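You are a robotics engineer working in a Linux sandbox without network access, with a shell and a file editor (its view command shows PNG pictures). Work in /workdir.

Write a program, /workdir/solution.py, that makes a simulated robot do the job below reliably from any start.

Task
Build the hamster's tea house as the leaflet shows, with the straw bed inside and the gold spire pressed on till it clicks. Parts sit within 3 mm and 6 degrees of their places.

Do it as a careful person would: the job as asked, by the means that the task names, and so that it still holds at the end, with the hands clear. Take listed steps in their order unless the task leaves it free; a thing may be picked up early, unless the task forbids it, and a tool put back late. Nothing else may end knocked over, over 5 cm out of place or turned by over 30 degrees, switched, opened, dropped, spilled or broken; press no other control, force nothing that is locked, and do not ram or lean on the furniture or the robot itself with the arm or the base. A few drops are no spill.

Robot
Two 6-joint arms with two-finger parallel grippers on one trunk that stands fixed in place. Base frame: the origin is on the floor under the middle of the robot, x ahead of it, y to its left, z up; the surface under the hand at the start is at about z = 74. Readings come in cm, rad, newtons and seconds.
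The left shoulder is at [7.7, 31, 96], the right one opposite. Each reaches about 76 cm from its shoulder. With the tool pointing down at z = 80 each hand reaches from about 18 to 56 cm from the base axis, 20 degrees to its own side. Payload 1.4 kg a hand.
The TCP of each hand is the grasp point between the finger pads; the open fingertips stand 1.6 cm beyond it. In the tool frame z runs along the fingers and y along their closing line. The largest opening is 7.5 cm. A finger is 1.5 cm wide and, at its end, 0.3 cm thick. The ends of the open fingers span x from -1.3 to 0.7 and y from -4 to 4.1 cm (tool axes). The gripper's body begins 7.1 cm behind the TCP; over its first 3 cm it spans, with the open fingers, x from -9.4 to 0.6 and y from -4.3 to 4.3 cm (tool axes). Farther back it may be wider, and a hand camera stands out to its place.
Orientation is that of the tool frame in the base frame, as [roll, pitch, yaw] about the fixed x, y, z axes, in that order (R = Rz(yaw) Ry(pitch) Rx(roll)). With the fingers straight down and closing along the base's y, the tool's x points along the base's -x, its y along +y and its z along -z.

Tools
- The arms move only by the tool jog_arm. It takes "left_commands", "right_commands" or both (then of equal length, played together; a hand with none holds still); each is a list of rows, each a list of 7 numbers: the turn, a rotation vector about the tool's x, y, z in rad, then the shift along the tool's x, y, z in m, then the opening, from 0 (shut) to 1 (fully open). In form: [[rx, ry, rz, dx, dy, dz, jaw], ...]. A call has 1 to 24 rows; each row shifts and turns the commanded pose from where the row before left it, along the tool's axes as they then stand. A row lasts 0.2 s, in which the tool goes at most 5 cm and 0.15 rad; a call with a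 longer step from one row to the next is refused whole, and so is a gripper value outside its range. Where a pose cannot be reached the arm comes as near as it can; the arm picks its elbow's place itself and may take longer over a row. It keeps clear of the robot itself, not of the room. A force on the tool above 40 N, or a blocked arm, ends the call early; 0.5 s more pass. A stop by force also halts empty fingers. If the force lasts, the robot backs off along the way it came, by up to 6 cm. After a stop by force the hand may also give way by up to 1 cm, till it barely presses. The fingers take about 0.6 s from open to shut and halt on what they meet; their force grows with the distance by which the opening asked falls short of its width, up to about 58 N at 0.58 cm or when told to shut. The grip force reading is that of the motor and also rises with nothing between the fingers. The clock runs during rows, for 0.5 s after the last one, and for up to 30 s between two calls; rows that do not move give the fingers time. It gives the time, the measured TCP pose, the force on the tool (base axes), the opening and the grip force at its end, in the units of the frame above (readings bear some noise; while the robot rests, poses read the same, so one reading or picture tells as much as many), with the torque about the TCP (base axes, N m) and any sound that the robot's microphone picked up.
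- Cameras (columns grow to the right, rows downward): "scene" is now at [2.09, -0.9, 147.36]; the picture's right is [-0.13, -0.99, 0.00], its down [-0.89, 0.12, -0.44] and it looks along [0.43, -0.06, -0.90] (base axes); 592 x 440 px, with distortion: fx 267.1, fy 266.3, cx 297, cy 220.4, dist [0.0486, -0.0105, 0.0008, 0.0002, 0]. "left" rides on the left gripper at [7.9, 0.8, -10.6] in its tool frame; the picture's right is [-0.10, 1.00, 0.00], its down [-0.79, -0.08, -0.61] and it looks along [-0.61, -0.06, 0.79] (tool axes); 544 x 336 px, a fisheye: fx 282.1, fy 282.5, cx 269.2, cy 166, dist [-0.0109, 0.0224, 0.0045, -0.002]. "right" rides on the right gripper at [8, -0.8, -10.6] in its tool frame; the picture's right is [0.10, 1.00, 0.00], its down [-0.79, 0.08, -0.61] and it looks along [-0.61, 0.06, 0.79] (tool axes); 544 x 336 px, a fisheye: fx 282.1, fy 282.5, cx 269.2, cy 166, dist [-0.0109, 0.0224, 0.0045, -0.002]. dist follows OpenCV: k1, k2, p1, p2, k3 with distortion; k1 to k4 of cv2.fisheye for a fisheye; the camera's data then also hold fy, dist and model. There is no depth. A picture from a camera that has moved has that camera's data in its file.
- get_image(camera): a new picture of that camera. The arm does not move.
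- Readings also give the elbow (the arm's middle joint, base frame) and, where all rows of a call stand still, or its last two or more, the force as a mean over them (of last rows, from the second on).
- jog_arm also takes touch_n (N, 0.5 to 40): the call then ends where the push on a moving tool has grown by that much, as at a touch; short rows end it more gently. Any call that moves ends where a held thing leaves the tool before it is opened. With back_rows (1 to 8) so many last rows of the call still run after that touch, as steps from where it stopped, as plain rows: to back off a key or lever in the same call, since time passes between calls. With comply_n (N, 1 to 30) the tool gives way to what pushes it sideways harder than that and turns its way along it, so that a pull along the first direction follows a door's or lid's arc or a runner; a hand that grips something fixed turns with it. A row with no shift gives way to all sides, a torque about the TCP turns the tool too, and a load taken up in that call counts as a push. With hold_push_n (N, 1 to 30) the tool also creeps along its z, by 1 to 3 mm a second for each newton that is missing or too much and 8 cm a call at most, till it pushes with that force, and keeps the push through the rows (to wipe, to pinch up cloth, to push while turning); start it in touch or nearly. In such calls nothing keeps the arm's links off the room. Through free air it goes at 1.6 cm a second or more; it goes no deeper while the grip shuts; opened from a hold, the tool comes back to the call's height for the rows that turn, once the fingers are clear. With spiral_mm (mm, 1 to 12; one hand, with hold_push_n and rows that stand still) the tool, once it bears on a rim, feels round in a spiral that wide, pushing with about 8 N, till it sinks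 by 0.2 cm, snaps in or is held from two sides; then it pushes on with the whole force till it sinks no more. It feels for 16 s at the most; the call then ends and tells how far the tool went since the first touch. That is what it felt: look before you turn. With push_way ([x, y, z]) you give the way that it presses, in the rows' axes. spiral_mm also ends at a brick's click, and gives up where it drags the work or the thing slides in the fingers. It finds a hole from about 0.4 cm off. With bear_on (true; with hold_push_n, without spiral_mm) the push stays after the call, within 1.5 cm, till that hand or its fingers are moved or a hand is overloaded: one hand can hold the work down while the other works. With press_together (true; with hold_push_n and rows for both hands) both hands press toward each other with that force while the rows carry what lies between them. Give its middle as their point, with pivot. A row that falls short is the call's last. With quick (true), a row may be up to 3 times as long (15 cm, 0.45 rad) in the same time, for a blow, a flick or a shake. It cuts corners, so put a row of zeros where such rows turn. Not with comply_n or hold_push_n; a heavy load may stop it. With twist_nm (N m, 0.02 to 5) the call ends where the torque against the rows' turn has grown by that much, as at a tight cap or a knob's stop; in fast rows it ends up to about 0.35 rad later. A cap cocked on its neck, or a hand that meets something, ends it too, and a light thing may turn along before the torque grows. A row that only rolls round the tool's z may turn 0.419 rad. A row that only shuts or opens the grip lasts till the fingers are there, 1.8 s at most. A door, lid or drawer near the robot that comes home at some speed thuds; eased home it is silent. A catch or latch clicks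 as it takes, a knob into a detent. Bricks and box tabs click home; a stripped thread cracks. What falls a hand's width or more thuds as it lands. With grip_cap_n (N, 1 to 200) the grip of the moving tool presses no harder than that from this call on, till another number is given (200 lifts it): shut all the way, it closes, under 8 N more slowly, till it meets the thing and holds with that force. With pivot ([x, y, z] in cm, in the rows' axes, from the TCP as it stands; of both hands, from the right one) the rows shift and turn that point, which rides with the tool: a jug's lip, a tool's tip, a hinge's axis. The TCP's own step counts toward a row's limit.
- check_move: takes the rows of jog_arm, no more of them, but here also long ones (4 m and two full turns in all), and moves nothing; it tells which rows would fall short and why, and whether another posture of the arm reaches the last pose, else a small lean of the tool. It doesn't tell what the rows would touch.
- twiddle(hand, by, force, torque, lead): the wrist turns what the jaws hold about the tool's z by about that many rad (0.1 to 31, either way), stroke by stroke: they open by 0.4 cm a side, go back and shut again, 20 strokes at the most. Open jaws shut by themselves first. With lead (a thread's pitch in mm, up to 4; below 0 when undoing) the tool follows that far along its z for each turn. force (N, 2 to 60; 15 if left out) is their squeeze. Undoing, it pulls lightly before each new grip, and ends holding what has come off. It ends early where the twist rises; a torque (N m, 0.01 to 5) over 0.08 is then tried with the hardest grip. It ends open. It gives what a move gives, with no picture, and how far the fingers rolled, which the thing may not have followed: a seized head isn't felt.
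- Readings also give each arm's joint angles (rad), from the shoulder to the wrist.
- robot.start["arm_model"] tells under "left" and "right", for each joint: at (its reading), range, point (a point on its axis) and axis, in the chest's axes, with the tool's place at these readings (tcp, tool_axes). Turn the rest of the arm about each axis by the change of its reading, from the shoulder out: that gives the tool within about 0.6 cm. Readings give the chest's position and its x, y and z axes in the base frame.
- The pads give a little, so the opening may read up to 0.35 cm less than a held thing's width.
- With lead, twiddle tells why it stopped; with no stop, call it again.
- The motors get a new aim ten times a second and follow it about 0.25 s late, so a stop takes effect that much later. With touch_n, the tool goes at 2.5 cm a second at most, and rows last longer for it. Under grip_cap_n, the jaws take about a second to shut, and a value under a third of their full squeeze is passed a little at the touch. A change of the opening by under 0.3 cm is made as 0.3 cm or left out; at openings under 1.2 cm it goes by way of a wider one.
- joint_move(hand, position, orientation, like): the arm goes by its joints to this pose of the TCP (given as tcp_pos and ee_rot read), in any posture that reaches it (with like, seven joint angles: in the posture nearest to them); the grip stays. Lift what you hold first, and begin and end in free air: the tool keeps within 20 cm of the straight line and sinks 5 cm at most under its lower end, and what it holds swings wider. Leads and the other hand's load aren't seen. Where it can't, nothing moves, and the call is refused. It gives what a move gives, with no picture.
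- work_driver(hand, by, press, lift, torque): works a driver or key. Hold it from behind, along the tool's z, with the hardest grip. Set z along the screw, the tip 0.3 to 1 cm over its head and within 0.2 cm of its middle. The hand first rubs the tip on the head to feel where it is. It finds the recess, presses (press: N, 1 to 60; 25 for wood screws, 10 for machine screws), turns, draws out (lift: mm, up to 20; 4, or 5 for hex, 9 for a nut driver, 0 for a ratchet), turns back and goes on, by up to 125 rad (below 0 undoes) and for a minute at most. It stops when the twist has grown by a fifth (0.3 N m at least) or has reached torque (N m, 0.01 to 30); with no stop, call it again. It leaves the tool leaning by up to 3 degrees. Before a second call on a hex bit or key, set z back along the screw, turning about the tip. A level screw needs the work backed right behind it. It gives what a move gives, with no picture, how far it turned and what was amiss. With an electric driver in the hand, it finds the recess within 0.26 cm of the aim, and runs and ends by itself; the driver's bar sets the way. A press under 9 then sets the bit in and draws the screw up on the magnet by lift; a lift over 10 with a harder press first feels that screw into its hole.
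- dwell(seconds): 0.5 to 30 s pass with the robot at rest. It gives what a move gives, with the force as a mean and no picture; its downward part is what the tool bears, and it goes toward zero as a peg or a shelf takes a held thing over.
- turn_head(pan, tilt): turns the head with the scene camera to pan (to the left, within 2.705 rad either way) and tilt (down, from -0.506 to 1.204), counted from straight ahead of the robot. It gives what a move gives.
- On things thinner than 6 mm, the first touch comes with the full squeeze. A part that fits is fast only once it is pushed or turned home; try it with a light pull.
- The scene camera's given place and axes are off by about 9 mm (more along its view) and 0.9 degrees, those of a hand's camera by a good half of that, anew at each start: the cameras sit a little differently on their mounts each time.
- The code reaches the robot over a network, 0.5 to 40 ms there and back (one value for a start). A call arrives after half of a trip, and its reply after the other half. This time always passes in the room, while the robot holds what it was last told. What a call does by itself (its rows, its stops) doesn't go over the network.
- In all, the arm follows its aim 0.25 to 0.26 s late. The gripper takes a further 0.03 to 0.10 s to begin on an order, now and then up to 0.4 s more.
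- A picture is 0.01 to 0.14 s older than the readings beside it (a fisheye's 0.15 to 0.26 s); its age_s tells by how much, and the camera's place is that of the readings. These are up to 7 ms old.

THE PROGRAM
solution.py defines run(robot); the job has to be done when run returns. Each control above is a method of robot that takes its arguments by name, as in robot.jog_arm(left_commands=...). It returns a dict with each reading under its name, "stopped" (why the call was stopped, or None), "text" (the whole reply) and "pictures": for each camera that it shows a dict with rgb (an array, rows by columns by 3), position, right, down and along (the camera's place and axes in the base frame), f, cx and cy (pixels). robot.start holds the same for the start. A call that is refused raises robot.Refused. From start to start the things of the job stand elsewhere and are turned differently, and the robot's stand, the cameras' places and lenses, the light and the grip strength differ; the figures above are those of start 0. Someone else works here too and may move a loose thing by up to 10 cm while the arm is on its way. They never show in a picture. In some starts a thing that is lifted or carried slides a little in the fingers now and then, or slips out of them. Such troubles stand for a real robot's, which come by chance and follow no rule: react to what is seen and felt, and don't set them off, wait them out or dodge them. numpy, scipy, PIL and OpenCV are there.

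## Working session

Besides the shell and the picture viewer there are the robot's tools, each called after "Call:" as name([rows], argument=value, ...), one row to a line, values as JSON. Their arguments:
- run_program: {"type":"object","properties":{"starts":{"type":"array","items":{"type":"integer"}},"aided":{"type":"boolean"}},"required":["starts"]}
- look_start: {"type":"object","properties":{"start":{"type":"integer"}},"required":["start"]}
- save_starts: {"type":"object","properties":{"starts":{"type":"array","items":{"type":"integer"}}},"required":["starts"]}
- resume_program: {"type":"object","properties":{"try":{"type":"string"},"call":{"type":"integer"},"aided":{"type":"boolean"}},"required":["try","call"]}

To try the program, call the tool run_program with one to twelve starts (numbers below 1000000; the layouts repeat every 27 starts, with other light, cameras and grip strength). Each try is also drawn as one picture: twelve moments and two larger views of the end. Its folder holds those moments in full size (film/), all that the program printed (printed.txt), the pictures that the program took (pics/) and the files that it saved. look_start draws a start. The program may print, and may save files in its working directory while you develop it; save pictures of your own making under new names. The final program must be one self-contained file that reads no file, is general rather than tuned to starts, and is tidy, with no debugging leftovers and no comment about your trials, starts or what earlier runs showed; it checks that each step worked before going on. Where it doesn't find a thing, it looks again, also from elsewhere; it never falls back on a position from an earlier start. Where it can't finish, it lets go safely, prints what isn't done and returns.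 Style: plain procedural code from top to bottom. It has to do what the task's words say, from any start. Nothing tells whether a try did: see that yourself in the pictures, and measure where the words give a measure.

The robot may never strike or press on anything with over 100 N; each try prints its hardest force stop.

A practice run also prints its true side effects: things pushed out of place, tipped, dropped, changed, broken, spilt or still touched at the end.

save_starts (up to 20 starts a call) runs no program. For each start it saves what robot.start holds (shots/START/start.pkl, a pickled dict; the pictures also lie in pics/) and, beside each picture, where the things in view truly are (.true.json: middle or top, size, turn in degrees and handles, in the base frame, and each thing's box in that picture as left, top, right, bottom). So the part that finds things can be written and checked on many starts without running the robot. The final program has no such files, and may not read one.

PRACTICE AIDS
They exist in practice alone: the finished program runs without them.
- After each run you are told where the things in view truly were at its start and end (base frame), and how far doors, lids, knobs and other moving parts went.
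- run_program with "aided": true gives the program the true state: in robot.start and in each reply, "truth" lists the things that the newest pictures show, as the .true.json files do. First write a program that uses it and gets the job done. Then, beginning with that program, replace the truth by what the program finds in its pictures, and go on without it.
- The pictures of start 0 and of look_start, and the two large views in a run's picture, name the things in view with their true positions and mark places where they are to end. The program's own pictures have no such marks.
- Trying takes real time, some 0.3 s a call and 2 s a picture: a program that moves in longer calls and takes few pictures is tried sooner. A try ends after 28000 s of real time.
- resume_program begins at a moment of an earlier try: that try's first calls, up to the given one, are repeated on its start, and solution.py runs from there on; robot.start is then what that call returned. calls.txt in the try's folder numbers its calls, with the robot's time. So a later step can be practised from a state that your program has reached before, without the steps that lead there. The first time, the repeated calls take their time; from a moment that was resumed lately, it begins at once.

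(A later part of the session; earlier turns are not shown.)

```bash
cd /workdir && cp -r src src_043 && python3 build.py final && python3 chk.py && cp solution.py final_043.py && cat src/p1_geo.py src/p2_vis.py
```

```text
2190 lines
unused top: ['run']
max line 139
"""Builds the hamster's tea house.

Lengths are in cm. The board's frame has its origin on the mat under the middle of the house's floor, x away from
the robot and z up. Cameras and parts are located by fitting the edges of the kit's solids to the pictures.
"""
import cv2
import numpy as np
from scipy.ndimage import gaussian_filter1d
from scipy.spatial import ConvexHull
from scipy.spatial.distance import cdist
from scipy.spatial.transform import Rotation

X, Y, Z = np.eye(3)
DOWN = np.diag([-1.0, 1, -1])
S = {}  # the robot, its arms and what is known of the things on the table


# ---------------------------------------------------------------- turns and the arms' geometry

def rotm(turn):
    angle = np.linalg.norm(turn) + 1e-12
    x, y, z = np.asarray(turn) / angle
    cross = np.array([[0, -z, y], [z, 0, -x], [-y, x, 0]])
    return np.eye(3) + np.sin(angle) * cross + (1 - np.cos(angle)) * cross @ cross


def rotv(R):
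    return Rotation.from_matrix(R).as_rotvec()


def rx(a):
    return np.array([[1, 0, 0], [0, np.cos(a), -np.sin(a)], [0, np.sin(a), np.cos(a)]])


def ry(a):
    return np.array([[np.cos(a), 0, np.sin(a)], [0, 1, 0], [-np.sin(a), 0, np.cos(a)]])


def rz(a):
    return np.array([[np.cos(a), -np.sin(a), 0], [np.sin(a), np.cos(a), 0], [0, 0, 1]])


def unit(vector):
    return vector / (np.linalg.norm(vector) + 1e-12)


def degrees_between(a, b):
    return np.degrees(np.arccos(np.clip(unit(a) @ unit(b), -1, 1)))


def chain(outer, inner):
    """The pose (R, t) that is `inner` in the frame of `outer`."""
    return outer[0] @ inner[0], inner[1] @ outer[0].T + outer[1]


def undo(pose):
    return pose[0].T, -pose[0].T @ pose[1]


def lifted(pose, height):
    return pose[0], pose[1] + height * Z


UPPER, FORE, CRANK, WRIST, TIP = 26.4, np.hypot(24.5, 6), np.arctan2(6, 24.5), 7.4, np.array([4.4, 0, 16.63])
Q_LOW = np.array([-2.5, -1.5, 0.45, -1.53, -1.5, -2.05])
Q_HIGH = np.array([2.5, 2.05, 3.0, 1.53, 1.5, 2.05])


def links(q):
    """Shoulder, elbow, the two wrist joints and the TCP from the arm's foot, with the wrist's and the tool's axes."""
    pan = rz(q[0])
    shoulder = 2 * pan[:, 0]
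    elbow = shoulder + UPPER * pan @ ry(q[1])[:, 2]
    pitch_joint = elbow + FORE * pan @ ry(q[1] + q[2] - CRANK)[:, 2]
    wrist = pan @ ry(q[1] + q[2] + q[3] - np.pi)
    yaw_joint = pitch_joint - WRIST * wrist[:, 2]
    R = wrist @ rx(q[4]) @ rz(q[5]) @ DOWN
    return shoulder, elbow, pitch_joint, yaw_joint, yaw_joint + R @ TIP, wrist, R


def forward(q):
    *_, t, _, R = links(q)
    return R, t


def inverse(R, t):
    """Joint angles for a tool pose, or for many, and how much farther the arm could stretch."""
    x, y, z = (t - R @ TIP).T
    pan, turn = np.arctan2(y, x), (R @ DOWN).T
    ahead, aside = np.cos(pan) * turn[:, 0] + np.sin(pan) * turn[:, 1], np.cos(pan) * turn[:, 1] - np.sin(pan) * turn[:, 0]
    pitch = np.arctan2(ahead[2], turn[2, 2])
    out, up = np.hypot(x, y) - 2 + WRIST * np.sin(pitch), z + WRIST * np.cos(pitch)
    span = np.hypot(out, up)
    elbow = np.arccos(np.clip((span ** 2 - UPPER ** 2 - FORE ** 2) / (2 * UPPER * FORE), -1, 1))
    lean = np.arctan2(out, up) - np.arctan2(FORE * np.sin(elbow), UPPER + FORE * np.cos(elbow))
    q = [pan, lean, elbow + CRANK, pitch + np.pi - lean - elbow - CRANK,
         -np.arcsin(np.clip(aside[2], -1, 1)), np.arctan2(aside[0], aside[1])]
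    return np.array(q).T, UPPER + FORE - span


# ---------------------------------------------------------------- solids and rays

ANY, GREEN, WOOD, RED, DARK, GREY, GOLD, STRAW, BROWN, MOSS, WHITE, HAND = range(12)


def box(x0, x1, y0, y1, z0, z1):
    return np.array([[x, y, z] for x in (x0, x1) for y in (y0, y1) for z in (z0, z1)], float)


def stack(*levels, at=(0, 0)):
    """Corners of a solid with rectangular sections (half x, half y, z)."""
    return np.array([[at[0] + i * a, at[1] + j * b, z] for a, b, z in levels for i in (-1, 1) for j in (-1, 1)], float)


def lathe(*levels, at=(0, 0), n=16):
    """Corners of a solid with round sections (radius, z)."""
    turn = (np.arange(n) + 0.5) * 2 * np.pi / n
    return np.array([[at[0] + r * np.cos(a), at[1] + r * np.sin(a), z] for r, z in levels for a in turn])


def shape(pieces):
    """Planes and edges of convex pieces (corners, colour); a colour may be given per axis."""
    planes, colours, edges, sides, first = [], [], [], [], 0
    for corners, colour in pieces:
        hull = ConvexHull(corners)
        eq = hull.equations
        face = np.argmax(np.abs(eq[:, None] - eq[None]).max(2) < 1e-4, axis=1)
        own = eq[np.unique(face)]
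        planes.append(own)
        colours.append(np.broadcast_to(colour, 3)[np.abs(own[:, :3]).argmax(1)])
        for i, near in enumerate(hull.neighbors):
            for k, j in enumerate(near):
                if face[i] < face[j]:
                    edges.append(np.delete(hull.simplices[i], k) + first)
                    sides.append([eq[i, :3], eq[j, :3]])
        first += len(corners)
    return dict(points=np.vstack([corners for corners, _ in pieces]), edges=np.array(edges), sides=np.array(sides),
                planes=planes, colours=colours, faces=np.vstack(planes), first=np.cumsum([0] + [len(p) for p in planes[:-1]]),
                lo=np.array([c.min(0) for c, _ in pieces]), hi=np.array([c.max(0) for c, _ in pieces]))


def outside(model, points):
    """How far at least each point lies outside a model."""
    beyond = points @ model['faces'][:, :3].T + model['faces'][:, 3]
    return np.maximum.reduceat(beyond, model['first'], axis=1).min(1)


def skin(model, spacing):
    """Points spread over a model's edges and faces."""
    points = [np.linspace(a, b, int(np.linalg.norm(b - a) / spacing) + 2) for a, b in model['points'][model['edges']]]
    for lo, hi, planes in zip(model['lo'], model['hi'], model['planes']):
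        grid = np.meshgrid(*[np.linspace(a, b, int((b - a) / spacing) + 2) for a, b in zip(lo, hi)])
        grid = np.stack(grid, -1).reshape(-1, 3)
        depth = (grid @ planes[:, :3].T + planes[:, 3]).max(1)
        points.append(grid[(depth < 1e-6) & (depth > -0.7 * spacing)])
    points = np.vstack(points)
    return points[np.unique(np.round(points / (0.6 * spacing)), axis=0, return_index=True)[1]]


def node(R=None, t=(0, 0, 0), model=None, parent=None):
    """A thing or a camera with its pose, in the board's frame or in its parent's."""
    return dict(R=np.eye(3) if R is None else np.array(R), t=np.array(t, float), model=model, parent=parent)


def world(thing):
    own = thing['R'], thing['t']
    return own if thing['parent'] is None else chain(world(thing['parent']), own)


def attach(thing, parent):
    """Makes a thing ride on another, or on none, without moving it."""
    thing['R'], thing['t'] = world(thing) if parent is None else chain(undo(world(parent)), world(thing))
    thing['parent'] = parent


def slab(eye, rays, lo, hi):
    """Which rays pass through which boxes."""
    with np.errstate(divide='ignore', invalid='ignore'):
        a, b = (lo - eye)[None] / rays[:, None], (hi - eye)[None] / rays[:, None]
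    return np.maximum(np.minimum(a, b).max(2), 0) <= np.maximum(a, b).min(2)


def cast(things, eye, rays):
    """Distance, colour, normal and thing's number of what each ray meets first."""
    far, colour = np.full(len(rays), 1e3), np.zeros(len(rays), int)
    normal, which = np.zeros((len(rays), 3)), np.full(len(rays), -1)
    for number, thing in enumerate(things):
        R, t = world(thing)
        m, e, d = thing['model'], (eye - t) @ R, rays @ R
        near = np.flatnonzero(slab(e, d, m['lo'].min(0)[None], m['hi'].max(0)[None])[:, 0])
        through = slab(e, d[near], m['lo'], m['hi'])
        for k in np.flatnonzero(through.any(0)):
            i, planes = near[through[:, k]], m['planes'][k]
            slope = d[i] @ planes[:, :3].T + 1e-12
            reach = -(planes[:, :3] @ e + planes[:, 3]) / slope
            enter = np.where(slope < 0, reach, -1e9)
            face, dist = enter.argmax(1), enter.max(1)
            hit = (dist > 0) & (dist <= np.where(slope > 0, reach, 1e9).min(1)) & (dist < far[i])
            i, face = i[hit], face[hit]
            far[i], colour[i], which[i] = dist[hit], m['colours'][k][face], number
            normal[i] = planes[face, :3] @ R.T
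    return far, colour, normal, which


# ---------------------------------------------------------------- cameras and colours

def bend(lens, angle):
    """Picture radius, in focal lengths, of a ray at this angle from the camera's axis."""
    k = lens['dist']
    if lens['model'] == 'fisheye':
        return angle * (1 + k[0] * angle ** 2 + k[1] * angle ** 4 + k[2] * angle ** 6 + k[3] * angle ** 8)
    r = np.tan(np.minimum(angle, 1.1))
    return r * (1 + k[0] * r ** 2 + k[1] * r ** 4)


def project(view, points):
    R, t = world(view)
    local, lens = (points - t) @ R, view['lens']
    r = np.hypot(local[..., 0], local[..., 1]) + 1e-9
    scale = bend(lens, np.minimum(np.arctan2(r, local[..., 2]), 1.5)) / r
    return local[..., :2] * scale[..., None] * [lens['f'], lens['fy']] + [lens['cx'], lens['cy']]


def rays_of(view, pixels):
    lens = view['lens']
    flat = (np.asarray(pixels, float) - [lens['cx'], lens['cy']]) / [lens['f'], lens['fy']]
    r = np.hypot(flat[..., 0], flat[..., 1]) + 1e-9
    table = np.linspace(0, 1.5 if lens['model'] == 'fisheye' else 1.1, 600)
    angle = np.interp(r, bend(lens, table), table)
    local = np.concatenate([flat * (np.sin(angle) / r)[..., None], np.cos(angle)[..., None]], -1)
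    return local @ world(view)[0].T


def inside(view, pixels, margin=3):
    rows, columns = view['rgb'].shape[:2]
    return ((pixels >= margin) & (pixels <= [columns - 1 - margin, rows - 1 - margin])).all(-1)


def lookup(image, pixels):
    pixels = pixels.astype(np.float32)
    return cv2.remap(image, pixels[..., 0], pixels[..., 1], cv2.INTER_LINEAR, borderMode=cv2.BORDER_REPLICATE)


def ramp(value, zero, one):
    return np.clip((value - zero) / (one - zero), 0, 1)


def colour_maps(rgb):
    """How well each pixel fits each of the kit's colours, from 0 to 1."""
    r, g, b = np.moveaxis(cv2.GaussianBlur(rgb, (0, 0), 0.7), 2, 0)
    warm, blue, light = np.log((r + 8) / (g + 8)), np.log((b + 8) / (g + 8)), np.maximum(r, g)
    maps = np.zeros((HAND + 1,) + r.shape, np.float32)
    maps[GREEN] = ramp(warm, -0.07, -0.18) * ramp(blue, -0.62, -0.45)
    maps[WOOD] = ramp(warm, -0.06, 0.03) * ramp(warm, 0.62, 0.42) * ramp(blue, -0.12, -0.25) * ramp(light, 35, 75)
    maps[RED] = ramp(warm, 0.5, 0.9)
    maps[DARK] = ramp(light, 100, 45) * (1 - maps[GREEN])
    maps[GREY] = ramp(np.abs(warm - 0.04), 0.25, 0.13) * ramp(np.abs(blue), 0.35, 0.2) * ramp(light, 190, 150)
    maps[GOLD] = ramp(-blue - warm, 0.4, 0.68) * np.maximum(ramp(warm, 0.1, 0.2), ramp(blue, -0.7, -1.05)) * ramp(warm, 0.8, 0.6)
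    maps[STRAW] = ramp(blue, -0.45, -0.65) * ramp(warm + 0.35 * blue, -0.04, -0.12) * ramp(warm, -0.25, -0.12)
    maps[BROWN] = ramp(warm, 0.3, 0.5) * ramp(warm, 1.2, 0.9)
    maps[MOSS] = ramp(warm, -0.15, -0.35) * ramp(blue, -0.35, -0.55)
    maps[WHITE] = ramp(blue, -0.22, -0.12) * ramp(light, 100, 140)
    maps[HAND] = ramp(light, 105, 70) * ramp(warm, -0.25, -0.1) * ramp(warm, 0.7, 0.5)
    return maps


# ---------------------------------------------------------------- fitting edges

def outline(view, things, wanted, spacing=4.0):
    """Points on the visible edges of the wanted things, with their normals in the picture and the colours beside them."""
    eye, parts = world(view)[1], []
    for number, thing in enumerate(things):
        if not any(thing is w for w in wanted):
            continue
        R, t = world(thing)
        m = thing['model']
        a, b = (m['points'][m['edges'][:, k]] @ R.T + t for k in (0, 1))
        facing = np.einsum('ekc,ec->ek', m['sides'] @ R.T, eye - a) > 0
        sharp = (m['sides'][:, 0] * m['sides'][:, 1]).sum(1) < 0.88
        seen = np.flatnonzero(facing.any(1) & (sharp | ~facing.all(1)))
        curve = project(view, a[seen, None] + (b - a)[seen, None] * np.linspace(0, 1, 5)[:, None])
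        length = np.linalg.norm(np.diff(curve, axis=1), axis=2).sum(1)
        count = np.where(length > 1.5, np.clip(np.round(length / spacing), 1, 60), 0).astype(int)
        edge = np.repeat(seen, count)
        share = (np.arange(count.sum()) - np.repeat(np.cumsum(count) - count, count) + 0.5) / np.repeat(count, count)
        parts.append((a[edge] + (b - a)[edge] * share[:, None], (b - a)[edge], np.full(len(edge), number), edge, share))
    point, along, number, edge, share = (np.concatenate(column) for column in zip(*parts))
    pixel = project(view, point)
    tangent = project(view, point + along * 1e-3) - pixel
    tangent /= np.linalg.norm(tangent, axis=1)[:, None] + 1e-12
    lines = dict(point=point, number=number, edge=edge, share=share, pixel=pixel, normal=tangent[:, ::-1] * [1, -1])
    lines = {key: value[inside(view, pixel, 4)] for key, value in lines.items()}
    steps = np.array([-0.4, 0.4, -1.8, 1.8, -4.5, 4.5])
    probes = lines['pixel'][:, None] + lines['normal'][:, None] * steps[:, None]
    far, colour, normal, which = cast(things, eye, rays_of(view, probes.reshape(-1, 2)))
    far, colour, which = (v.reshape(-1, 6) for v in (far, colour, which))
    normal = normal.reshape(-1, 6, 3)
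    depth = np.linalg.norm(lines['point'] - eye, axis=1)[:, None]
    own = (which[:, :2] == lines['number'][:, None]) & (np.abs(far[:, :2] - depth) < 0.25 + 0.01 * depth)
    differ = ((colour[:, 0] != colour[:, 1]) | ((normal[:, 0] * normal[:, 1]).sum(1) < 0.88)
              | (np.abs(far[:, 0] - far[:, 1]) > 0.5))
    watched = np.array([thing['parent'] is not None or thing.get('sunk', False) for thing in things])[lines['number']]
    colour[:, :2] = np.where(watched[:, None] & (colour[:, :2] == BROWN), colour[:, 2:4], colour[:, :2])  # a wall's thin rim
    keep = own.any(1) & (far[:, :2] > depth - 0.6).all(1) & differ & (colour[:, :2] == colour[:, 2:4]).all(1)
    keep &= (colour != HAND).all(1) | (own & (colour[:, :2] == HAND)).any(1)
    lines['colour'] = colour[:, :2]
    on_wood = (colour[:, :2].min(1) == ANY) & np.isin(colour[:, :2].max(1), (WOOD, BROWN))
    lines['faint'] = watched & on_wood  # wood that may be seen against the table's
    return {key: value[keep] for key, value in lines.items()}


def edge_scores(view, lines, reach):
    """For each line, how much each half-pixel step along it looks like its edge, and the edge's finer place there."""
    steps = np.arange(-2 * reach - 4, 2 * reach + 5) / 2
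    normal = lines['normal'][:, None]
    pixels = lines['pixel'][:, None] + normal * steps[:, None]
    profile = sum(lookup(view['rgb'], pixels + normal[..., ::-1] * [k, -k]) for k in (-1, 0, 1)) / 3
    profile = gaussian_filter1d(profile, 1.0, axis=1)
    slope = np.linalg.norm(profile[:, 2:] - profile[:, :-2], axis=2)
    before, here, after = slope[:, 2:-4], slope[:, 3:-3], slope[:, 4:-2]
    finer = steps[4:-4] + 0.25 * np.clip((before - after) / np.minimum(before - 2 * here + after, -1e-6), -1, 1)
    contrast = np.where(lines['faint'], 3, 1)[:, None] * here / (profile[:, 4:-4].max(2) + 25)
    strength = ramp(contrast, 0.03, 0.16) * (here >= before) * (here > after)
    change = np.zeros_like(here)
    for colour in range(1, HAND + 1):
        for side, sign in ((0, 1), (1, -1)):
            i = np.flatnonzero(lines['colour'][:, side] == colour)
            if len(i):
                fits = lookup(view['maps'][colour], pixels[i])
                change[i] += sign * (fits[:, :-8] - fits[:, 8:])
    change[(lines['colour'] != ANY).all(1)] *= 0.65
    change[lines['colour'][:, 0] == lines['colour'][:, 1]] = 0.15
    return strength * np.clip(change, 0.5 * lines['faint'][:, None], 1) * inside(view, pixels[:, 4:-4], 2), finer


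def leeway(shift, turn):
    """The spread of a pose that may be off by so many cm and degrees along each axis."""
    return np.diag(np.r_[np.broadcast_to(shift, 3), np.radians(np.broadcast_to(turn, 3))])


def loosen(thing, spread, pivot):
    """Lets a fit move a thing within a spread round a pivot, both given in its parent's frame."""
    thing['prior'], thing['step'] = (thing['R'], thing['t'], np.array(pivot, float), spread), np.zeros(6)
    thing['cover'] = spread @ spread.T
    return thing


def set_step(thing, step):
    R, t, pivot, spread = thing['prior']
    move = spread @ step
    turn = rotm(move[3:])
    thing['step'], thing['R'], thing['t'] = step, turn @ R, pivot + turn @ (t - pivot) + move[:3]


def carries(carrier, thing):
    return thing is not None and (thing is carrier or carries(carrier, thing['parent']))


def line_slopes(view, things, lines, free):
    """How far each line's edge moves in the picture for a step of each free thing."""
    pull = np.stack([((project(view, lines['point'] + 1e-3 * axis) - lines['pixel']) * lines['normal']).sum(1)
                     for axis in np.eye(3)], 1) * 1e3
    blocks = []
    for mover in free:
        R, t = world(mover['parent'] or node())
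        _, _, pivot, spread = mover['prior']
        sign = np.array([carries(mover, thing) for thing in things], float)[lines['number']] - carries(mover, view)
        lever = lines['point'] - t - R @ (pivot + spread[:3] @ mover['step'])
        blocks.append(sign[:, None] * np.hstack([pull @ R, np.cross(lever, pull) @ R]) @ spread)
    return np.hstack(blocks)


def gather(jobs, free, reach, spacing):
    """Edge evidence of all jobs (view, things in it, things to use)."""
    found = []
    for job, (view, things, wanted) in enumerate(jobs):
        lines = outline(view, things, wanted, spacing)
        if len(lines['point']):
            lines['score'], lines['finer'] = edge_scores(view, lines, reach)
            lines['slopes'] = line_slopes(view, things, lines, free)
            lines['job'] = np.full(len(lines['point']), job)
            found.append(lines)
    return {key: np.concatenate([lines[key] for lines in found]) for key in found[0]} if found else None


def search(lines, start, reach):
    """The step that brings most lines onto edges, by narrowing random trials."""
    dice = np.random.default_rng(0)
    pick = dice.permutation(np.flatnonzero(lines['colour'][:, 0] != lines['colour'][:, 1]))[:500]
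    if len(pick) < 6:
        return np.zeros_like(start)
    slopes, rows = lines['slopes'][pick], np.arange(len(pick))
    size = len(start)
    mean = np.zeros(size)
    cover = np.linalg.inv(np.eye(size) + slopes.T @ slopes / len(pick) / (0.45 * reach) ** 2)
    for blur in np.geomspace(max(reach / 5, 1.5), 1.0, 6):
        smooth = np.pad(gaussian_filter1d(lines['score'][pick], 2 * blur, axis=1, mode='constant'), ((0, 0), (1, 1)))
        smooth = np.minimum(smooth * 5 * blur, 1)
        trials = mean + dice.standard_normal((900, size)) @ np.linalg.cholesky(cover + 1e-9 * np.eye(size)).T
        at = np.clip(np.round(2 * (trials @ slopes.T + reach)) + 1, 0, smooth.shape[1] - 1).astype(int)
        merit = smooth[rows, at].mean(1) - 0.004 * ((trials + start) ** 2).sum(1)
        best = trials[np.argsort(-merit)[:45]]
        mean, cover = best.mean(0), 1.2 * np.cov(best.T) + 0.03 * cover
    return mean


def settle(lines, start, step, widths):
    """Weighted least squares onto the nearest good edge of each line."""
    slopes, rows = lines['slopes'], np.arange(len(lines['slopes']))
    for width in widths:
        miss = lines['finer'] - (slopes @ step)[:, None]
        weight = lines['score'] / (1 + (miss / width) ** 2) ** 2
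        best = weight.argmax(1)
        weight = weight[rows, best] / max(width, 0.8) ** 2
        firm = slopes.T @ (slopes * weight[:, None]) + np.eye(len(start))
        step = np.linalg.solve(firm, slopes.T @ (weight * lines['finer'][rows, best]) - start)
    lines['miss'] = lines['finer'][rows, best] - slopes @ step
    lines['weight'] = weight
    lines['met'] = (lines['score'][rows, best] > 0.2) & (np.abs(lines['miss']) < 1.2)
    lines['clear'] = lines['colour'][:, 0] != lines['colour'][:, 1]
    return step, firm


def fit(jobs, free, reach=12, spacing=4.0):
    """Moves the free things till the models' edges lie on the pictures'. Gives the lines of the last round."""
    lines = None
    for span in [r for r in (reach, reach // 2) if r > 5] + [4, 3]:
        lines = gather(jobs, free, span, spacing if span < 5 else 1.5 * spacing)
        if lines is None:
            break
        start = np.concatenate([thing['step'] for thing in free])
        step = search(lines, start, span) if span > 5 else np.zeros_like(start)
        step, firm = settle(lines, start, step, (2.5, 2, 1.5, 1.5) if span > 3 else (1.2, 1.0, 0.8, 0.8))
        cover = np.linalg.inv(firm)
        for k, thing in enumerate(free):
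            set_step(thing, (start + step)[6 * k:6 * k + 6])
            thing['cover'] = thing['prior'][3] @ cover[6 * k:6 * k + 6, 6 * k:6 * k + 6] @ thing['prior'][3].T
    return lines
```

```bash
cd /workdir && cat src/p3_kit.py src/p4_arm.py
```

```text
# ---------------------------------------------------------------- the kit

SIGNS = (-1, 1)
MAT, TABLE_TOP, MAT_HEIGHT = (15.0, 39.0), -1.7, 75.7
POST_HOLDERS = [(11.8, 18 + 5.8 * k, 1.0) for k in range(4)]
PAPER_HOLDER, DOOR_HOLDER = (5.2, 30, 0), (-0.8, 21.5, 0)
WINDOW_HOLDERS, RAIL_HOLDERS = [(-8.2, 22.5, 0), (-8.2, 33.5, 0)], [(-2.5, -32.5, 0), (-8, -32.5, 0)]
FRONT, MIDDLE, BACK, SIDE, VERANDA, DECK = -2.7, 1.5, 5.7, 5.4, -6.7, 1.2


def hole(half, z, at):
    return stack((half, half, z - 0.01), (half, half, z + 0.003), at=at), DARK


def board_model():
    """The mat with the floor's jig and the parts' holders."""
    pieces = [(box(-MAT[0], MAT[0], -MAT[1], MAT[1], TABLE_TOP, 0), GREEN)]
    slots = ([(at, 4.2, 0.24) for at in (PAPER_HOLDER, DOOR_HOLDER)] + [(at, 2.5, 0.24) for at in WINDOW_HOLDERS]
             + [(at, 2.3, 0.35) for at in RAIL_HOLDERS])
    for s in SIGNS:
        pieces += [(box(s * 7.76, s * 8.94, -2.4, 2.4, 0, 1), WOOD), (box(-2.4, 2.4, s * 7.66, s * 8.84, 0, 1), WOOD)]
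        for (x, y, _), half, gap in slots:
            pieces.append((box(x + s * gap, x + s * (gap + 0.5), y - half, y + half, 0, 1.07), WOOD))
    for at in POST_HOLDERS:
        pieces += [(stack((1.3, 1.3, 0), (1.3, 1.3, 0.96), at=at), WOOD), hole(0.5, 0.96, at)]
    return shape(pieces)


def floor_model():
    pieces = [(box(-7.7, 7.7, -7.6, 7.6, 0, DECK), (DARK, DARK, WOOD))]
    for s in SIGNS:
        pieces += [hole(0.51, DECK, (x, s * SIDE)) for x in (FRONT, BACK)]
        pieces += [hole(0.32, DECK, (VERANDA, s * y)) for y in (3.3, 6.7)]
        pieces += [(box(MIDDLE + s * 2.3, MIDDLE + s * 2.7, -3.3, 3.3, DECK, 1.5), WOOD),
                   (box(MIDDLE - 2.3, MIDDLE + 2.3, s * 2.9, s * 3.3, DECK, 1.5), WOOD)]
    return shape(pieces)


def post_model():
    """A post stands on its shoulder, at z = 0."""
    corner = np.vstack([box(0.23, 0.9, 0.23, 0.9, 0, 6.9), box(0.37, 0.9, 0.37, 0.9, 6.9, 7.2)[1::2]])
    return shape([(corner * [i, j, 1], RED) for i in SIGNS for j in SIGNS]
                 + [(stack((0.5, 0.5, 0), (0.5, 0.5, 6.9), (0.36, 0.36, 7.2)), (ANY, ANY, RED)),
                    (lathe((0.3, 7.2), (0.3, 8.05), (0.18, 8.2)), WOOD),
                    (stack((0.46, 0.46, 0), (0.46, 0.46, -0.8), (0.3, 0.3, -1)), WOOD)])


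def wall_model(half):
    return shape([(box(-0.18, 0.18, -half, half, 0, 7.1), (WOOD, BROWN, BROWN))])


def rail_model():
    return shape([(box(-0.3, 0.3, -2.3, 2.3, 2.83, 3.6), RED), (box(-0.18, 0.18, -1.4, 1.4, 1.7, 2.1), RED)]
                 + [(stack((0.3, 0.3, 0), (0.3, 0.3, 2.83), at=(0, 1.7 * s)), RED) for s in SIGNS])


def wide_roof_model():
    return shape([(stack((6.9, 8.1, 0), (6.9, 8.1, 0.4), (5.4, 6.6, 1.2)), GREY),
                  (stack((2, 2, 1.2), (2, 2, 2.6), (1.8, 1.8, 2.9)), WOOD)]
                 + [(lathe((0.36, 1.19), (0.36, 1.203), at=(4.2 * i, SIDE * j), n=8), DARK) for i in SIGNS for j in SIGNS])


def storey_model():
    walls = [(box(2.04, 2.5, -2.5, 2.5, 0, 3.6) @ rz(k * np.pi / 2), RED) for k in range(4)]
    panes = [(box(2.49, 2.51, s * 0.14, s * 1.57, 0.88, 2.72) @ rz(k * np.pi / 2), ANY) for k in range(4) for s in SIGNS]
    return shape(walls + panes)


def top_roof_model():
    return shape([(stack((1.8, 1.8, 0), (2, 2, 0.2), (2, 2, 0.8)), ANY),
                  (stack((4.2, 4.2, 0.8), (4.2, 4.2, 1.1), (1.08, 1.08, 2.8)), GREY),
                  (lathe((0.92, 2.8), (0.92, 4.2)), RED), (lathe((0.31, 4.2), (0.31, 4.95), (0.2, 5.1)), WOOD)])


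def spire_model():
    return shape([(lathe((0.75, 0), (0.75, 1.15), (0.43, 2.16), (0.03, 3.2)), GOLD)])


def bed_model():
    return shape([(box(-1.73, 1.73, -2.8, 2.8, 0.22, 1.2), STRAW), (stack((2, 2.6, 0), (2.2, 2.8, 0.22)), ANY)]
                 + [(box(1.73 * s, 2.22 * s, -2.8, 2.8, 0.22, 1.2), MOSS) for s in SIGNS])


def holds_of(grips):
    """All ways for the tool to point at the grips: its turns in the part's frame, with each grip's point, width and dislike."""
    holds = []
    for point, axis, width, dislike, *asides in grips:
        for closing in (axis, -axis):
            for angle in np.radians(np.arange(0, 360, 7.5)):
                along = rotm(closing * angle) @ (X if axis[2] else -Z)
                R = np.array([np.cross(closing, along), closing, along]).T
                holds += [(R, point - aside * R[:, 0], width, dislike) for aside in asides or [0]]
    return [np.array(column, float) for column in zip(*holds)]


def kind(name, model, colour, turns, bites, grips, rests, holders=(), entry=0.0, rocks=(), pins=0.0):
    """A sort of part, which looks alike in so many turns about its z and meets a seat first at its own height `entry`.
    A grip is a point, a closing axis, a width and a dislike; the fingertips reach beyond the point by one of the bites.
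    Where only a fingertip's corner can get at the point, the grip also tells how far aside from the tool's axis that lies.
    A rest is a way to lie on the table, with its number of like turns. Holders are seats where it can wait.
    Let go at one of the tilts in `rocks`, it settles upright. Beside its seat's mouth, `pins` may stand this high."""
    lo, hi = model['lo'].min(0), model['hi'].max(0)
    return dict(name=name, model=model, colour=colour, turns=turns, bites=bites, holds=holds_of(grips), rests=rests,
                holders=[(np.eye(3), np.array(at, float)) for at in holders], entry=entry * Z, rocks=rocks, pins=pins,
                skin=skin(model, 0.8), sole=skin(model, np.linalg.norm(hi - lo) / 28),
                middle=(lo + hi) / 2, radius=np.linalg.norm(hi - lo) / 2, span=hi[:2].max())


def wall_kind(half):
    grips = [((0, y, 6.2), X, 0.36, abs(y) / 5) for y in np.linspace(1.7 - half, half - 1.7, 5)]
    return kind('wall', wall_model(half), WOOD, 2, (1.2,), grips, SLENDER,
                [PAPER_HOLDER, DOOR_HOLDER] + WINDOW_HOLDERS, pins=1.0)


UPRIGHT, LYING = np.eye(3), ry(np.pi / 2)
SLENDER = [(LYING, 1), (UPRIGHT, 2)]  # it may land on its feet, but it is only ever stood up in a holder
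POST_HOLES = [(BACK, -SIDE, DECK), (FRONT, -SIDE, DECK), (BACK, SIDE, DECK), (FRONT, SIDE, DECK)]
BED = kind('bed', bed_model(), STRAW, 2, (0.45, 0.3, 0.15),
           [((0, y, 1.0), X, 4.4, abs(y) / 2) for y in (0, -1.1, 1.1, -2, 2)]
           + [((x, 0, 1.0), Y, 5.6, abs(x) / 2) for x in (0, -0.8, 0.8, -1.5, 1.5)], [(UPRIGHT, 2)],
           rocks=[0.6 * X, 0.6 * Y])
POST = kind('post', post_model(), RED, 4, (1.5, 0.6), [((0, 0, 5.4), axis, 1.8, 0) for axis in (X, Y)], SLENDER,
            POST_HOLDERS + POST_HOLES, entry=-1.0)
LONG_WALL, SHORT_WALL = wall_kind(4.85), wall_kind(3.65)
RAIL = kind('railing', rail_model(), RED, 2, (1.0, 0.6, 0.15),
            [((0, 0, 3.2), X, 0.6, 0), ((0, 0, 3.2), Y, 4.6, 2, -0.55, 0.45), ((0, 0, 0.8), Y, 4.0, 3, -0.55, 0.45)],
            SLENDER + [(DOWN, 2)], RAIL_HOLDERS)
WIDE_ROOF = kind('wide roof', wide_roof_model(), GREY, 2, (0.7, 0.5, 0.3), [((0, 0, 2.3), axis, 4.0, 0) for axis in (X, Y)],
                 [(UPRIGHT, 2)], entry=0.65)
STOREY = kind('storey', storey_model(), RED, 4, (1.2, 0.6), [((0, 0, 2.2), axis, 5.0, 0) for axis in (X, Y)],
              [(UPRIGHT, 4), (LYING, 1)], rocks=[0.26 * Y])
TOP_ROOF = kind('pointed roof', top_roof_model(), GREY, 4, (0.6, 0.45, 0.3),
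                [((0, 0, 3.7), rz(k * np.pi / 8)[0], 1.8, 0) for k in range(8)], [(UPRIGHT, 4)])
SPIRE = kind('spire', spire_model(), GOLD, 12, (0.55, 0.4, 0.25),
             [((0, 0, 0.9), rz(k * np.pi / 6)[1], 1.5, 0) for k in range(6)],
             [(UPRIGHT, 12), (ry(1.88), 1), (LYING, 1)], rocks=[0.35 * Y])

TABLE = shape([(box(-19, 62, -70, 60, -5, TABLE_TOP), ANY)])
ROOM_WALL = shape([(box(-80, 80, -90, -67, -2, 90), ANY)])
LEAFLET = shape([(np.array([[x + k, y, z] for y in (-21.2, 21.2) for x, z in ((0, 0), (15.1, 26)) for k in (0, 0.3)]), WHITE)])
HOUSE = shape([(box(FRONT - 1, BACK + 1, -SIDE - 1, SIDE + 1, 0, 18), ANY), (box(-7, MIDDLE + 6.9, -8.1, 8.1, 0, 9), ANY)])
# The trunk and the head's mast in the robot's frame, with the margin that the arms keep from them.
TRUNK = shape([(box(-30, 17.7, -43, 43, 50, 91.5), ANY), (box(-30, 6, -7, 7, 50, 150), ANY)])
CHEST = shape([(box(-30, 14.7, -41, 41, 50, 89.7), HAND)])


def leaflet_space(half):
    """The space that the leaning leaflet and its stand take up."""
    return shape([(np.array([[x, y, z] for y in (-half, half) for x, z in ((-0.6, 0), (14.5, 27), (25, 27), (25, 0))]), ANY)])


def finger_model(*levels, side):
    """A finger from sections (front x, back x, thickness, z) in the tool's frame, with the jaws shut."""
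    sections = [[[x, 0, z], [back, 0, z], [x, side * thick, z], [back, side * thick / 2, z]] for x, back, thick, z in levels]
    return shape([(np.array(a + b), HAND) for a, b in zip(sections, sections[1:])])


FINGER_END = 1.55
FINGERS = [finger_model((0.58, -0.68, 0.27, FINGER_END), (0.74, -2.8, 0.63, -1.41), (1.05, -5.1, 1.82, -5.1), side=s)
           for s in SIGNS]
KNUCKLES = [finger_model((1, -7, 1.9, -5.1), (1, -9.2, 2.3, -5.8), (1, -9.2, 2.3, -6.7), side=s) for s in SIGNS]
WEB = finger_model((-1, -2.1, 0.8, -0.1), (-2, -3.7, 1.4, -1.8), (-3, -5.4, 2, -3), (-4, -9.3, 2.6, -4.5), (-4, -9.3, 2.6, -5.5), side=1)
PALM = shape([(box(-9.3, 0.6, -4.3, 4.3, -8.7, -6.7), HAND), (lathe((3, -8.7), (3, -19), at=(-4.4, 0), n=8), HAND)])
FINGER_SKIN = np.vstack([skin(FINGERS[1], 0.5), skin(KNUCKLES[1], 1.2), skin(WEB, 0.9)])
PALM_SKIN = skin(PALM, 1.5)


# ---------------------------------------------------------------- where the hands truly are

FRICTION = np.array([10, 24, 19, 18, 16, 16]) * 1e-3  # how far a joint trails its command
# An arm's faults: joint offsets, the place of its foot, the tool's turn and shift, and the sag of four joints.
FAULTS = np.r_[[0.04] * 6, [1.5] * 3, [0.01] * 3, [0.3] * 3, [0.015] * 4]
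DRIFT = np.r_[[0.003] * 6, [0.04] * 3, [0.002] * 3, [0.03] * 3, [0] * 4]


class Trouble(Exception):
    """A step has not worked."""


def read_pose(reply, name):
    return Rotation.from_euler('xyz', reply[name + '_ee_rot']).as_matrix(), np.array(reply[name + '_tcp_pos'], float)


def camera_pose(picture):
    axes = np.array([picture['right'], picture['down'], picture['along']]).T
    return Rotation.from_matrix(axes).as_matrix(), np.array(picture['position'], float)


def new_arm(start, name, side):
    foot = np.array([6, 30 * side, 96.0])
    R, t = read_pose(start, name)
    q = inverse(R, t - foot)[0]
    tool = node()
    return dict(name=name, side=side, foot=foot, q=q, aim=(R, t - foot), push=np.zeros(6), jaw=1.0, held=None,
                width=0.0, lag=np.array([FRICTION, FRICTION]), stick=1.3 * np.array([FRICTION, FRICTION]),
                fault=np.zeros(19), doubt=np.diag(FAULTS ** 2), tool=tool, seen_at=q, barred=[],
                eye=node(*chain(undo((R, t)), camera_pose(start['pictures'][name])), parent=tool),
                fingers=[node(model=m, parent=tool) for m in FINGERS],
                body=[node(model=m, parent=tool) for m in KNUCKLES + [PALM]])


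def other(arm):
    return S['arms'][arm is S['arms'][0]]


def free_arms():
    return [arm for arm in S['arms'] if arm['held'] is None]


def bending(q, fault):
    _, lean, elbow, wrist, swing, _ = q.T
    fore, pitch, none = np.sin(lean + elbow - CRANK), lean + elbow + wrist, 0 * lean
    levers = [none, np.sin(lean) + 0.7 * fore, fore, np.sin(pitch), np.sin(swing) * np.cos(pitch), none]
    return fault[:6] + np.array(levers).T * [0, *fault[15:], 0]


def tool_pose(arm, q, fault=None):
    """The tool's pose in the board's frame at these joint readings."""
    fault = arm['fault'] if fault is None else fault
    R, t = forward(q + bending(q, fault))
    return R @ rotm(fault[9:12]), arm['foot'] + fault[6:9] + t + R @ fault[12:15]


def joints_for(arm, pose):
    """The joint readings that put the tool in a pose, and the room (about cm) that is left to the arm's limits."""
    fault = arm['fault']
    R = pose[0] @ rotm(-fault[9:12])
    bent, stretch = inverse(R, pose[1] - R @ fault[12:15] - arm['foot'] - fault[6:9])
    q = bent - bending(bent - bending(bent, fault), fault)
    return q, np.minimum(stretch, 20 * np.minimum(q - Q_LOW, Q_HIGH - q).min(-1))


def difference(goal, pose, point=np.zeros(3)):
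    """The shift of a point of the tool, and the turn, that lead from a pose to the goal."""
    return np.r_[goal[1] - pose[1] + (goal[0] - pose[0]) @ point, rotv(goal[0] @ pose[0].T)]


def uncertainty(arm):
    """How the tool's pose depends on the faults, the faults' covariance after the last moves, and the pose's."""
    q, fault = arm['q'], arm['fault']
    pose = tool_pose(arm, q)
    slopes = np.array([difference(tool_pose(arm, q, fault + 1e-4 * axis), pose) for axis in np.eye(19)]).T * 1e4
    doubt = arm['doubt'] + np.diag(DRIFT ** 2) * np.clip(np.abs(q - arm['seen_at']).max() * 5, 0.3, 1.5)
    return slopes, doubt, slopes @ doubt @ slopes.T


def learn(arm):
    """Takes the tool's pose, as just fitted to a picture, into the estimate of the arm's faults (a Kalman step)."""
    slopes, doubt, expected = uncertainty(arm)
    gain = doubt @ slopes.T @ np.linalg.inv(expected)
    for _ in range(3):
        arm['fault'] = arm['fault'] + gain @ difference(world(arm['tool']), tool_pose(arm, arm['q']))
    arm['doubt'] = doubt - gain @ slopes @ doubt + gain @ arm['tool']['cover'] @ gain.T
    arm['seen_at'] = arm['q']


def take_readings(reply):
    S['reply'] = reply
    for arm in S['arms']:
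        R, t = read_pose(reply, arm['name'])
        arm['q'] = inverse(R, t - arm['foot'])[0]
        arm['tool']['R'], arm['tool']['t'] = tool_pose(arm, arm['q'])
        arm['gap'] = reply[arm['name'] + '_finger_gap']
        for piece, side in zip(arm['fingers'] + arm['body'], SIGNS * 2):
            piece['t'] = side * arm['gap'] / 2 * Y


# ---------------------------------------------------------------- moving the arms

def holding(arm):
    return -0.45 < arm['gap'] - arm['width'] < 0.25 and arm['gap'] > 0.12


def anchor(arm):
    """Sets the commanded pose to where the arm is. After that it is known, as rows only ever add to it."""
    R, t = forward(arm['q'])
    try:
        take_readings(S['robot'].joint_move(hand=arm['name'], position=(t + arm['foot']).tolist(),
                                            orientation=Rotation.from_matrix(R).as_euler('xyz').tolist(),
                                            like=list(S['reply'][arm['name'] + '_joint angles'])))
    except S['robot'].Refused:
        return
    arm['aim'], arm['push'] = (R, t), np.zeros(6)


def command(arm, targets, **options):
    """Sends joint targets, a row or more for each. Tells whether they were all played."""
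    rows = []
    R0, t0 = arm['aim']
    for q in targets:
        R, t = forward(np.clip(q, Q_LOW, Q_HIGH))
        count = int(max(np.linalg.norm(rotv(R0.T @ R)) / 0.145, np.linalg.norm(t - t0) / 4.8)) + 1
        for left in range(count, 0, -1):  # the robot takes rows to four decimals
            turn, shift = np.round(rotv(R0.T @ R) / left, 4), np.round((t - t0) @ R0 / left / 100, 4)
            rows.append([*turn.tolist(), *shift.tolist(), float(arm['jaw'])])
            R0, t0 = R0 @ rotm(turn), t0 + R0 @ shift * 100
    for first in range(0, len(rows), 24):
        reply = S['robot'].jog_arm(**{arm['name'] + '_commands': rows[first:first + 24]}, **options)
        take_readings(reply)
        S['heard'] += str(reply.get('heard'))
        if reply['stopped'] or 'out of reach' in reply['text']:
            log('STOP', arm['name'], reply['stopped'], [l for l in reply['text'].split('\n') if 'reach' in l])  #D
            arm['aim'] = forward(arm['q'])
            anchor(arm)
            break
    else:
        arm['aim'] = R0, t0
    if arm['held'] is not None and not holding(arm):
        raise Trouble('the %s has slipped from the fingers' % arm['held']['kind']['name'])
    return arm['aim'][1] is t0


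def lag_for(arm, step):
    return np.sign(step) * np.where(step > 0, arm['lag'][1], arm['lag'][0])


def follow(arm, path):
    """Runs through a path of joint readings, each joint led by as much as it trails."""
    targets, last, lead, run_up = [], arm['q'], np.zeros(6), np.zeros(6)
    for q in path:
        step = q - last
        run_up = np.where(step * run_up > 0, run_up + step, step)
        lead = np.where(np.abs(run_up) > 2e-3, lag_for(arm, step), 0)
        targets.append(q + lead)
        last = q
    if not command(arm, targets + targets[-1:] * 2 + [path[-1]]):
        return False
    for j in np.flatnonzero(np.abs(run_up) > 0.03):
        way = int(run_up[j] > 0)
        trailed = (targets[-1][j] - arm['q'][j]) * np.sign(run_up[j])
        arm['lag'][way, j] += 0.4 * (np.clip(trailed, 0.3 * FRICTION[j], 1.7 * FRICTION[j]) - arm['lag'][way, j])
    arm['push'] = np.zeros(6)
    log(arm['name'], 'follow', len(path), 'dq', ((arm['q'] - path[-1]) * 1e3).round(), 't', arm['tool']['t'].round(2))  #D
    return True


def rest(arm, rows=2):
    """Takes the strain off the joints, so that they stand still."""
    arm['push'] = np.zeros(6)
    return command(arm, [arm['q']] * rows)


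def set_jaws(arm, opening, **options):
    arm['jaw'] = min(opening / 7.5, 1.0)
    arm['push'] = np.zeros(6)
    command(arm, [arm['q']] * (5 if opening else 11), **options)


def joint_slopes(arm, point):
    """How a point of the tool shifts, and how the tool turns, with each joint."""
    pose = tool_pose(arm, arm['q'])
    return np.array([difference(tool_pose(arm, arm['q'] + 1e-4 * axis), pose, point) for axis in np.eye(6)]).T * 1e4


def joint_step(arm, goal, point, slack):
    """The step of as few and as light joints as will bring a point of the tool within slack of the goal.
    Slack is sideways (cm), along the shoulder's arc (cm of height), in lean and in yaw (degrees)."""
    pose, slopes = tool_pose(arm, arm['q']), joint_slopes(arm, point)
    scale = np.diag([slack[0], slack[0], 0, *np.radians([slack[2], slack[2], slack[3]])])
    scale[:, 2] = slopes[:, 1] / slopes[2, 1] * slack[1]
    slopes, miss = np.linalg.solve(scale, slopes), np.linalg.solve(scale, difference(goal, pose, point))
    step = np.zeros(6)
    if np.abs(miss).max() > 1:
        for joints in ([1], [3, 4], [3, 4, 5], [1, 3, 4, 5], [0, 1, 3, 4, 5], [1, 2, 3, 4, 5], [0, 1, 2, 3, 4, 5]):
            step[:] = 0
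            step[joints] = np.linalg.lstsq(slopes[:, joints], miss, rcond=None)[0]
            if np.abs(miss - slopes @ step).max() < 0.75:
                break
        effect = np.abs(slopes * step).max(0)
        step[effect < min(0.4, effect.max())] = 0
    log('    miss', miss.round(1), 'step', (step * 1e3).round(), 'push', (arm['push'] * 1e3).round())  #D
    return step


def nudge(arm, step, hardest):
    """Commands a small step. A joint that friction has held back gets pushed a little harder each time."""
    way = np.sign(step)
    push = np.where(way == np.sign(arm['push']), np.abs(arm['push']) + 2e-3, 0.8 * np.abs(lag_for(arm, step)))
    arm['push'] = way * np.minimum(push, hardest * FRICTION)
    if not command(arm, [arm['q'] + step + arm['push']] * 2):
        raise Trouble('the arm was stopped')


def tap(arm, step):
    """Moves joints by a small step with a short pulse, which ends before a joint that breaks free can run on."""
    before, way = arm['q'], np.sign(step)
    step = np.abs(step) * 0.014 / max(np.abs(step).max(), 0.014)
    sides = (way > 0).astype(int), np.arange(6)
    arm['push'] = np.zeros(6)
    if not command(arm, [before + way * (arm['stick'][sides] + step / 0.5), before]):
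        raise Trouble('the arm was stopped')
    short = np.clip(step - way * (arm['q'] - before), -0.006, 0.006) * np.abs(way)
    arm['stick'][sides] = np.clip(arm['stick'][sides] + 0.8 * short, 0.5 * FRICTION, 3 * FRICTION)


def trim(arm, goal, point, slack, tries=12):
    """Brings a point of the tool to rest within slack of the goal, in free air."""
    arm['stick'][1, 1] = min(arm['stick'][1, 1], 1.8 * FRICTION[1])  # too hard a tap downward would strike what is below
    for _ in range(tries):
        step = joint_step(arm, goal, point, slack)
        if not step.any():
            return True
        if np.abs(step).max() < 0.03:
            tap(arm, step)
        elif not follow(arm, [arm['q'] + step * share for share in (0.4, 0.8, 1)]):
            raise Trouble('the arm was stopped')
    return False
```

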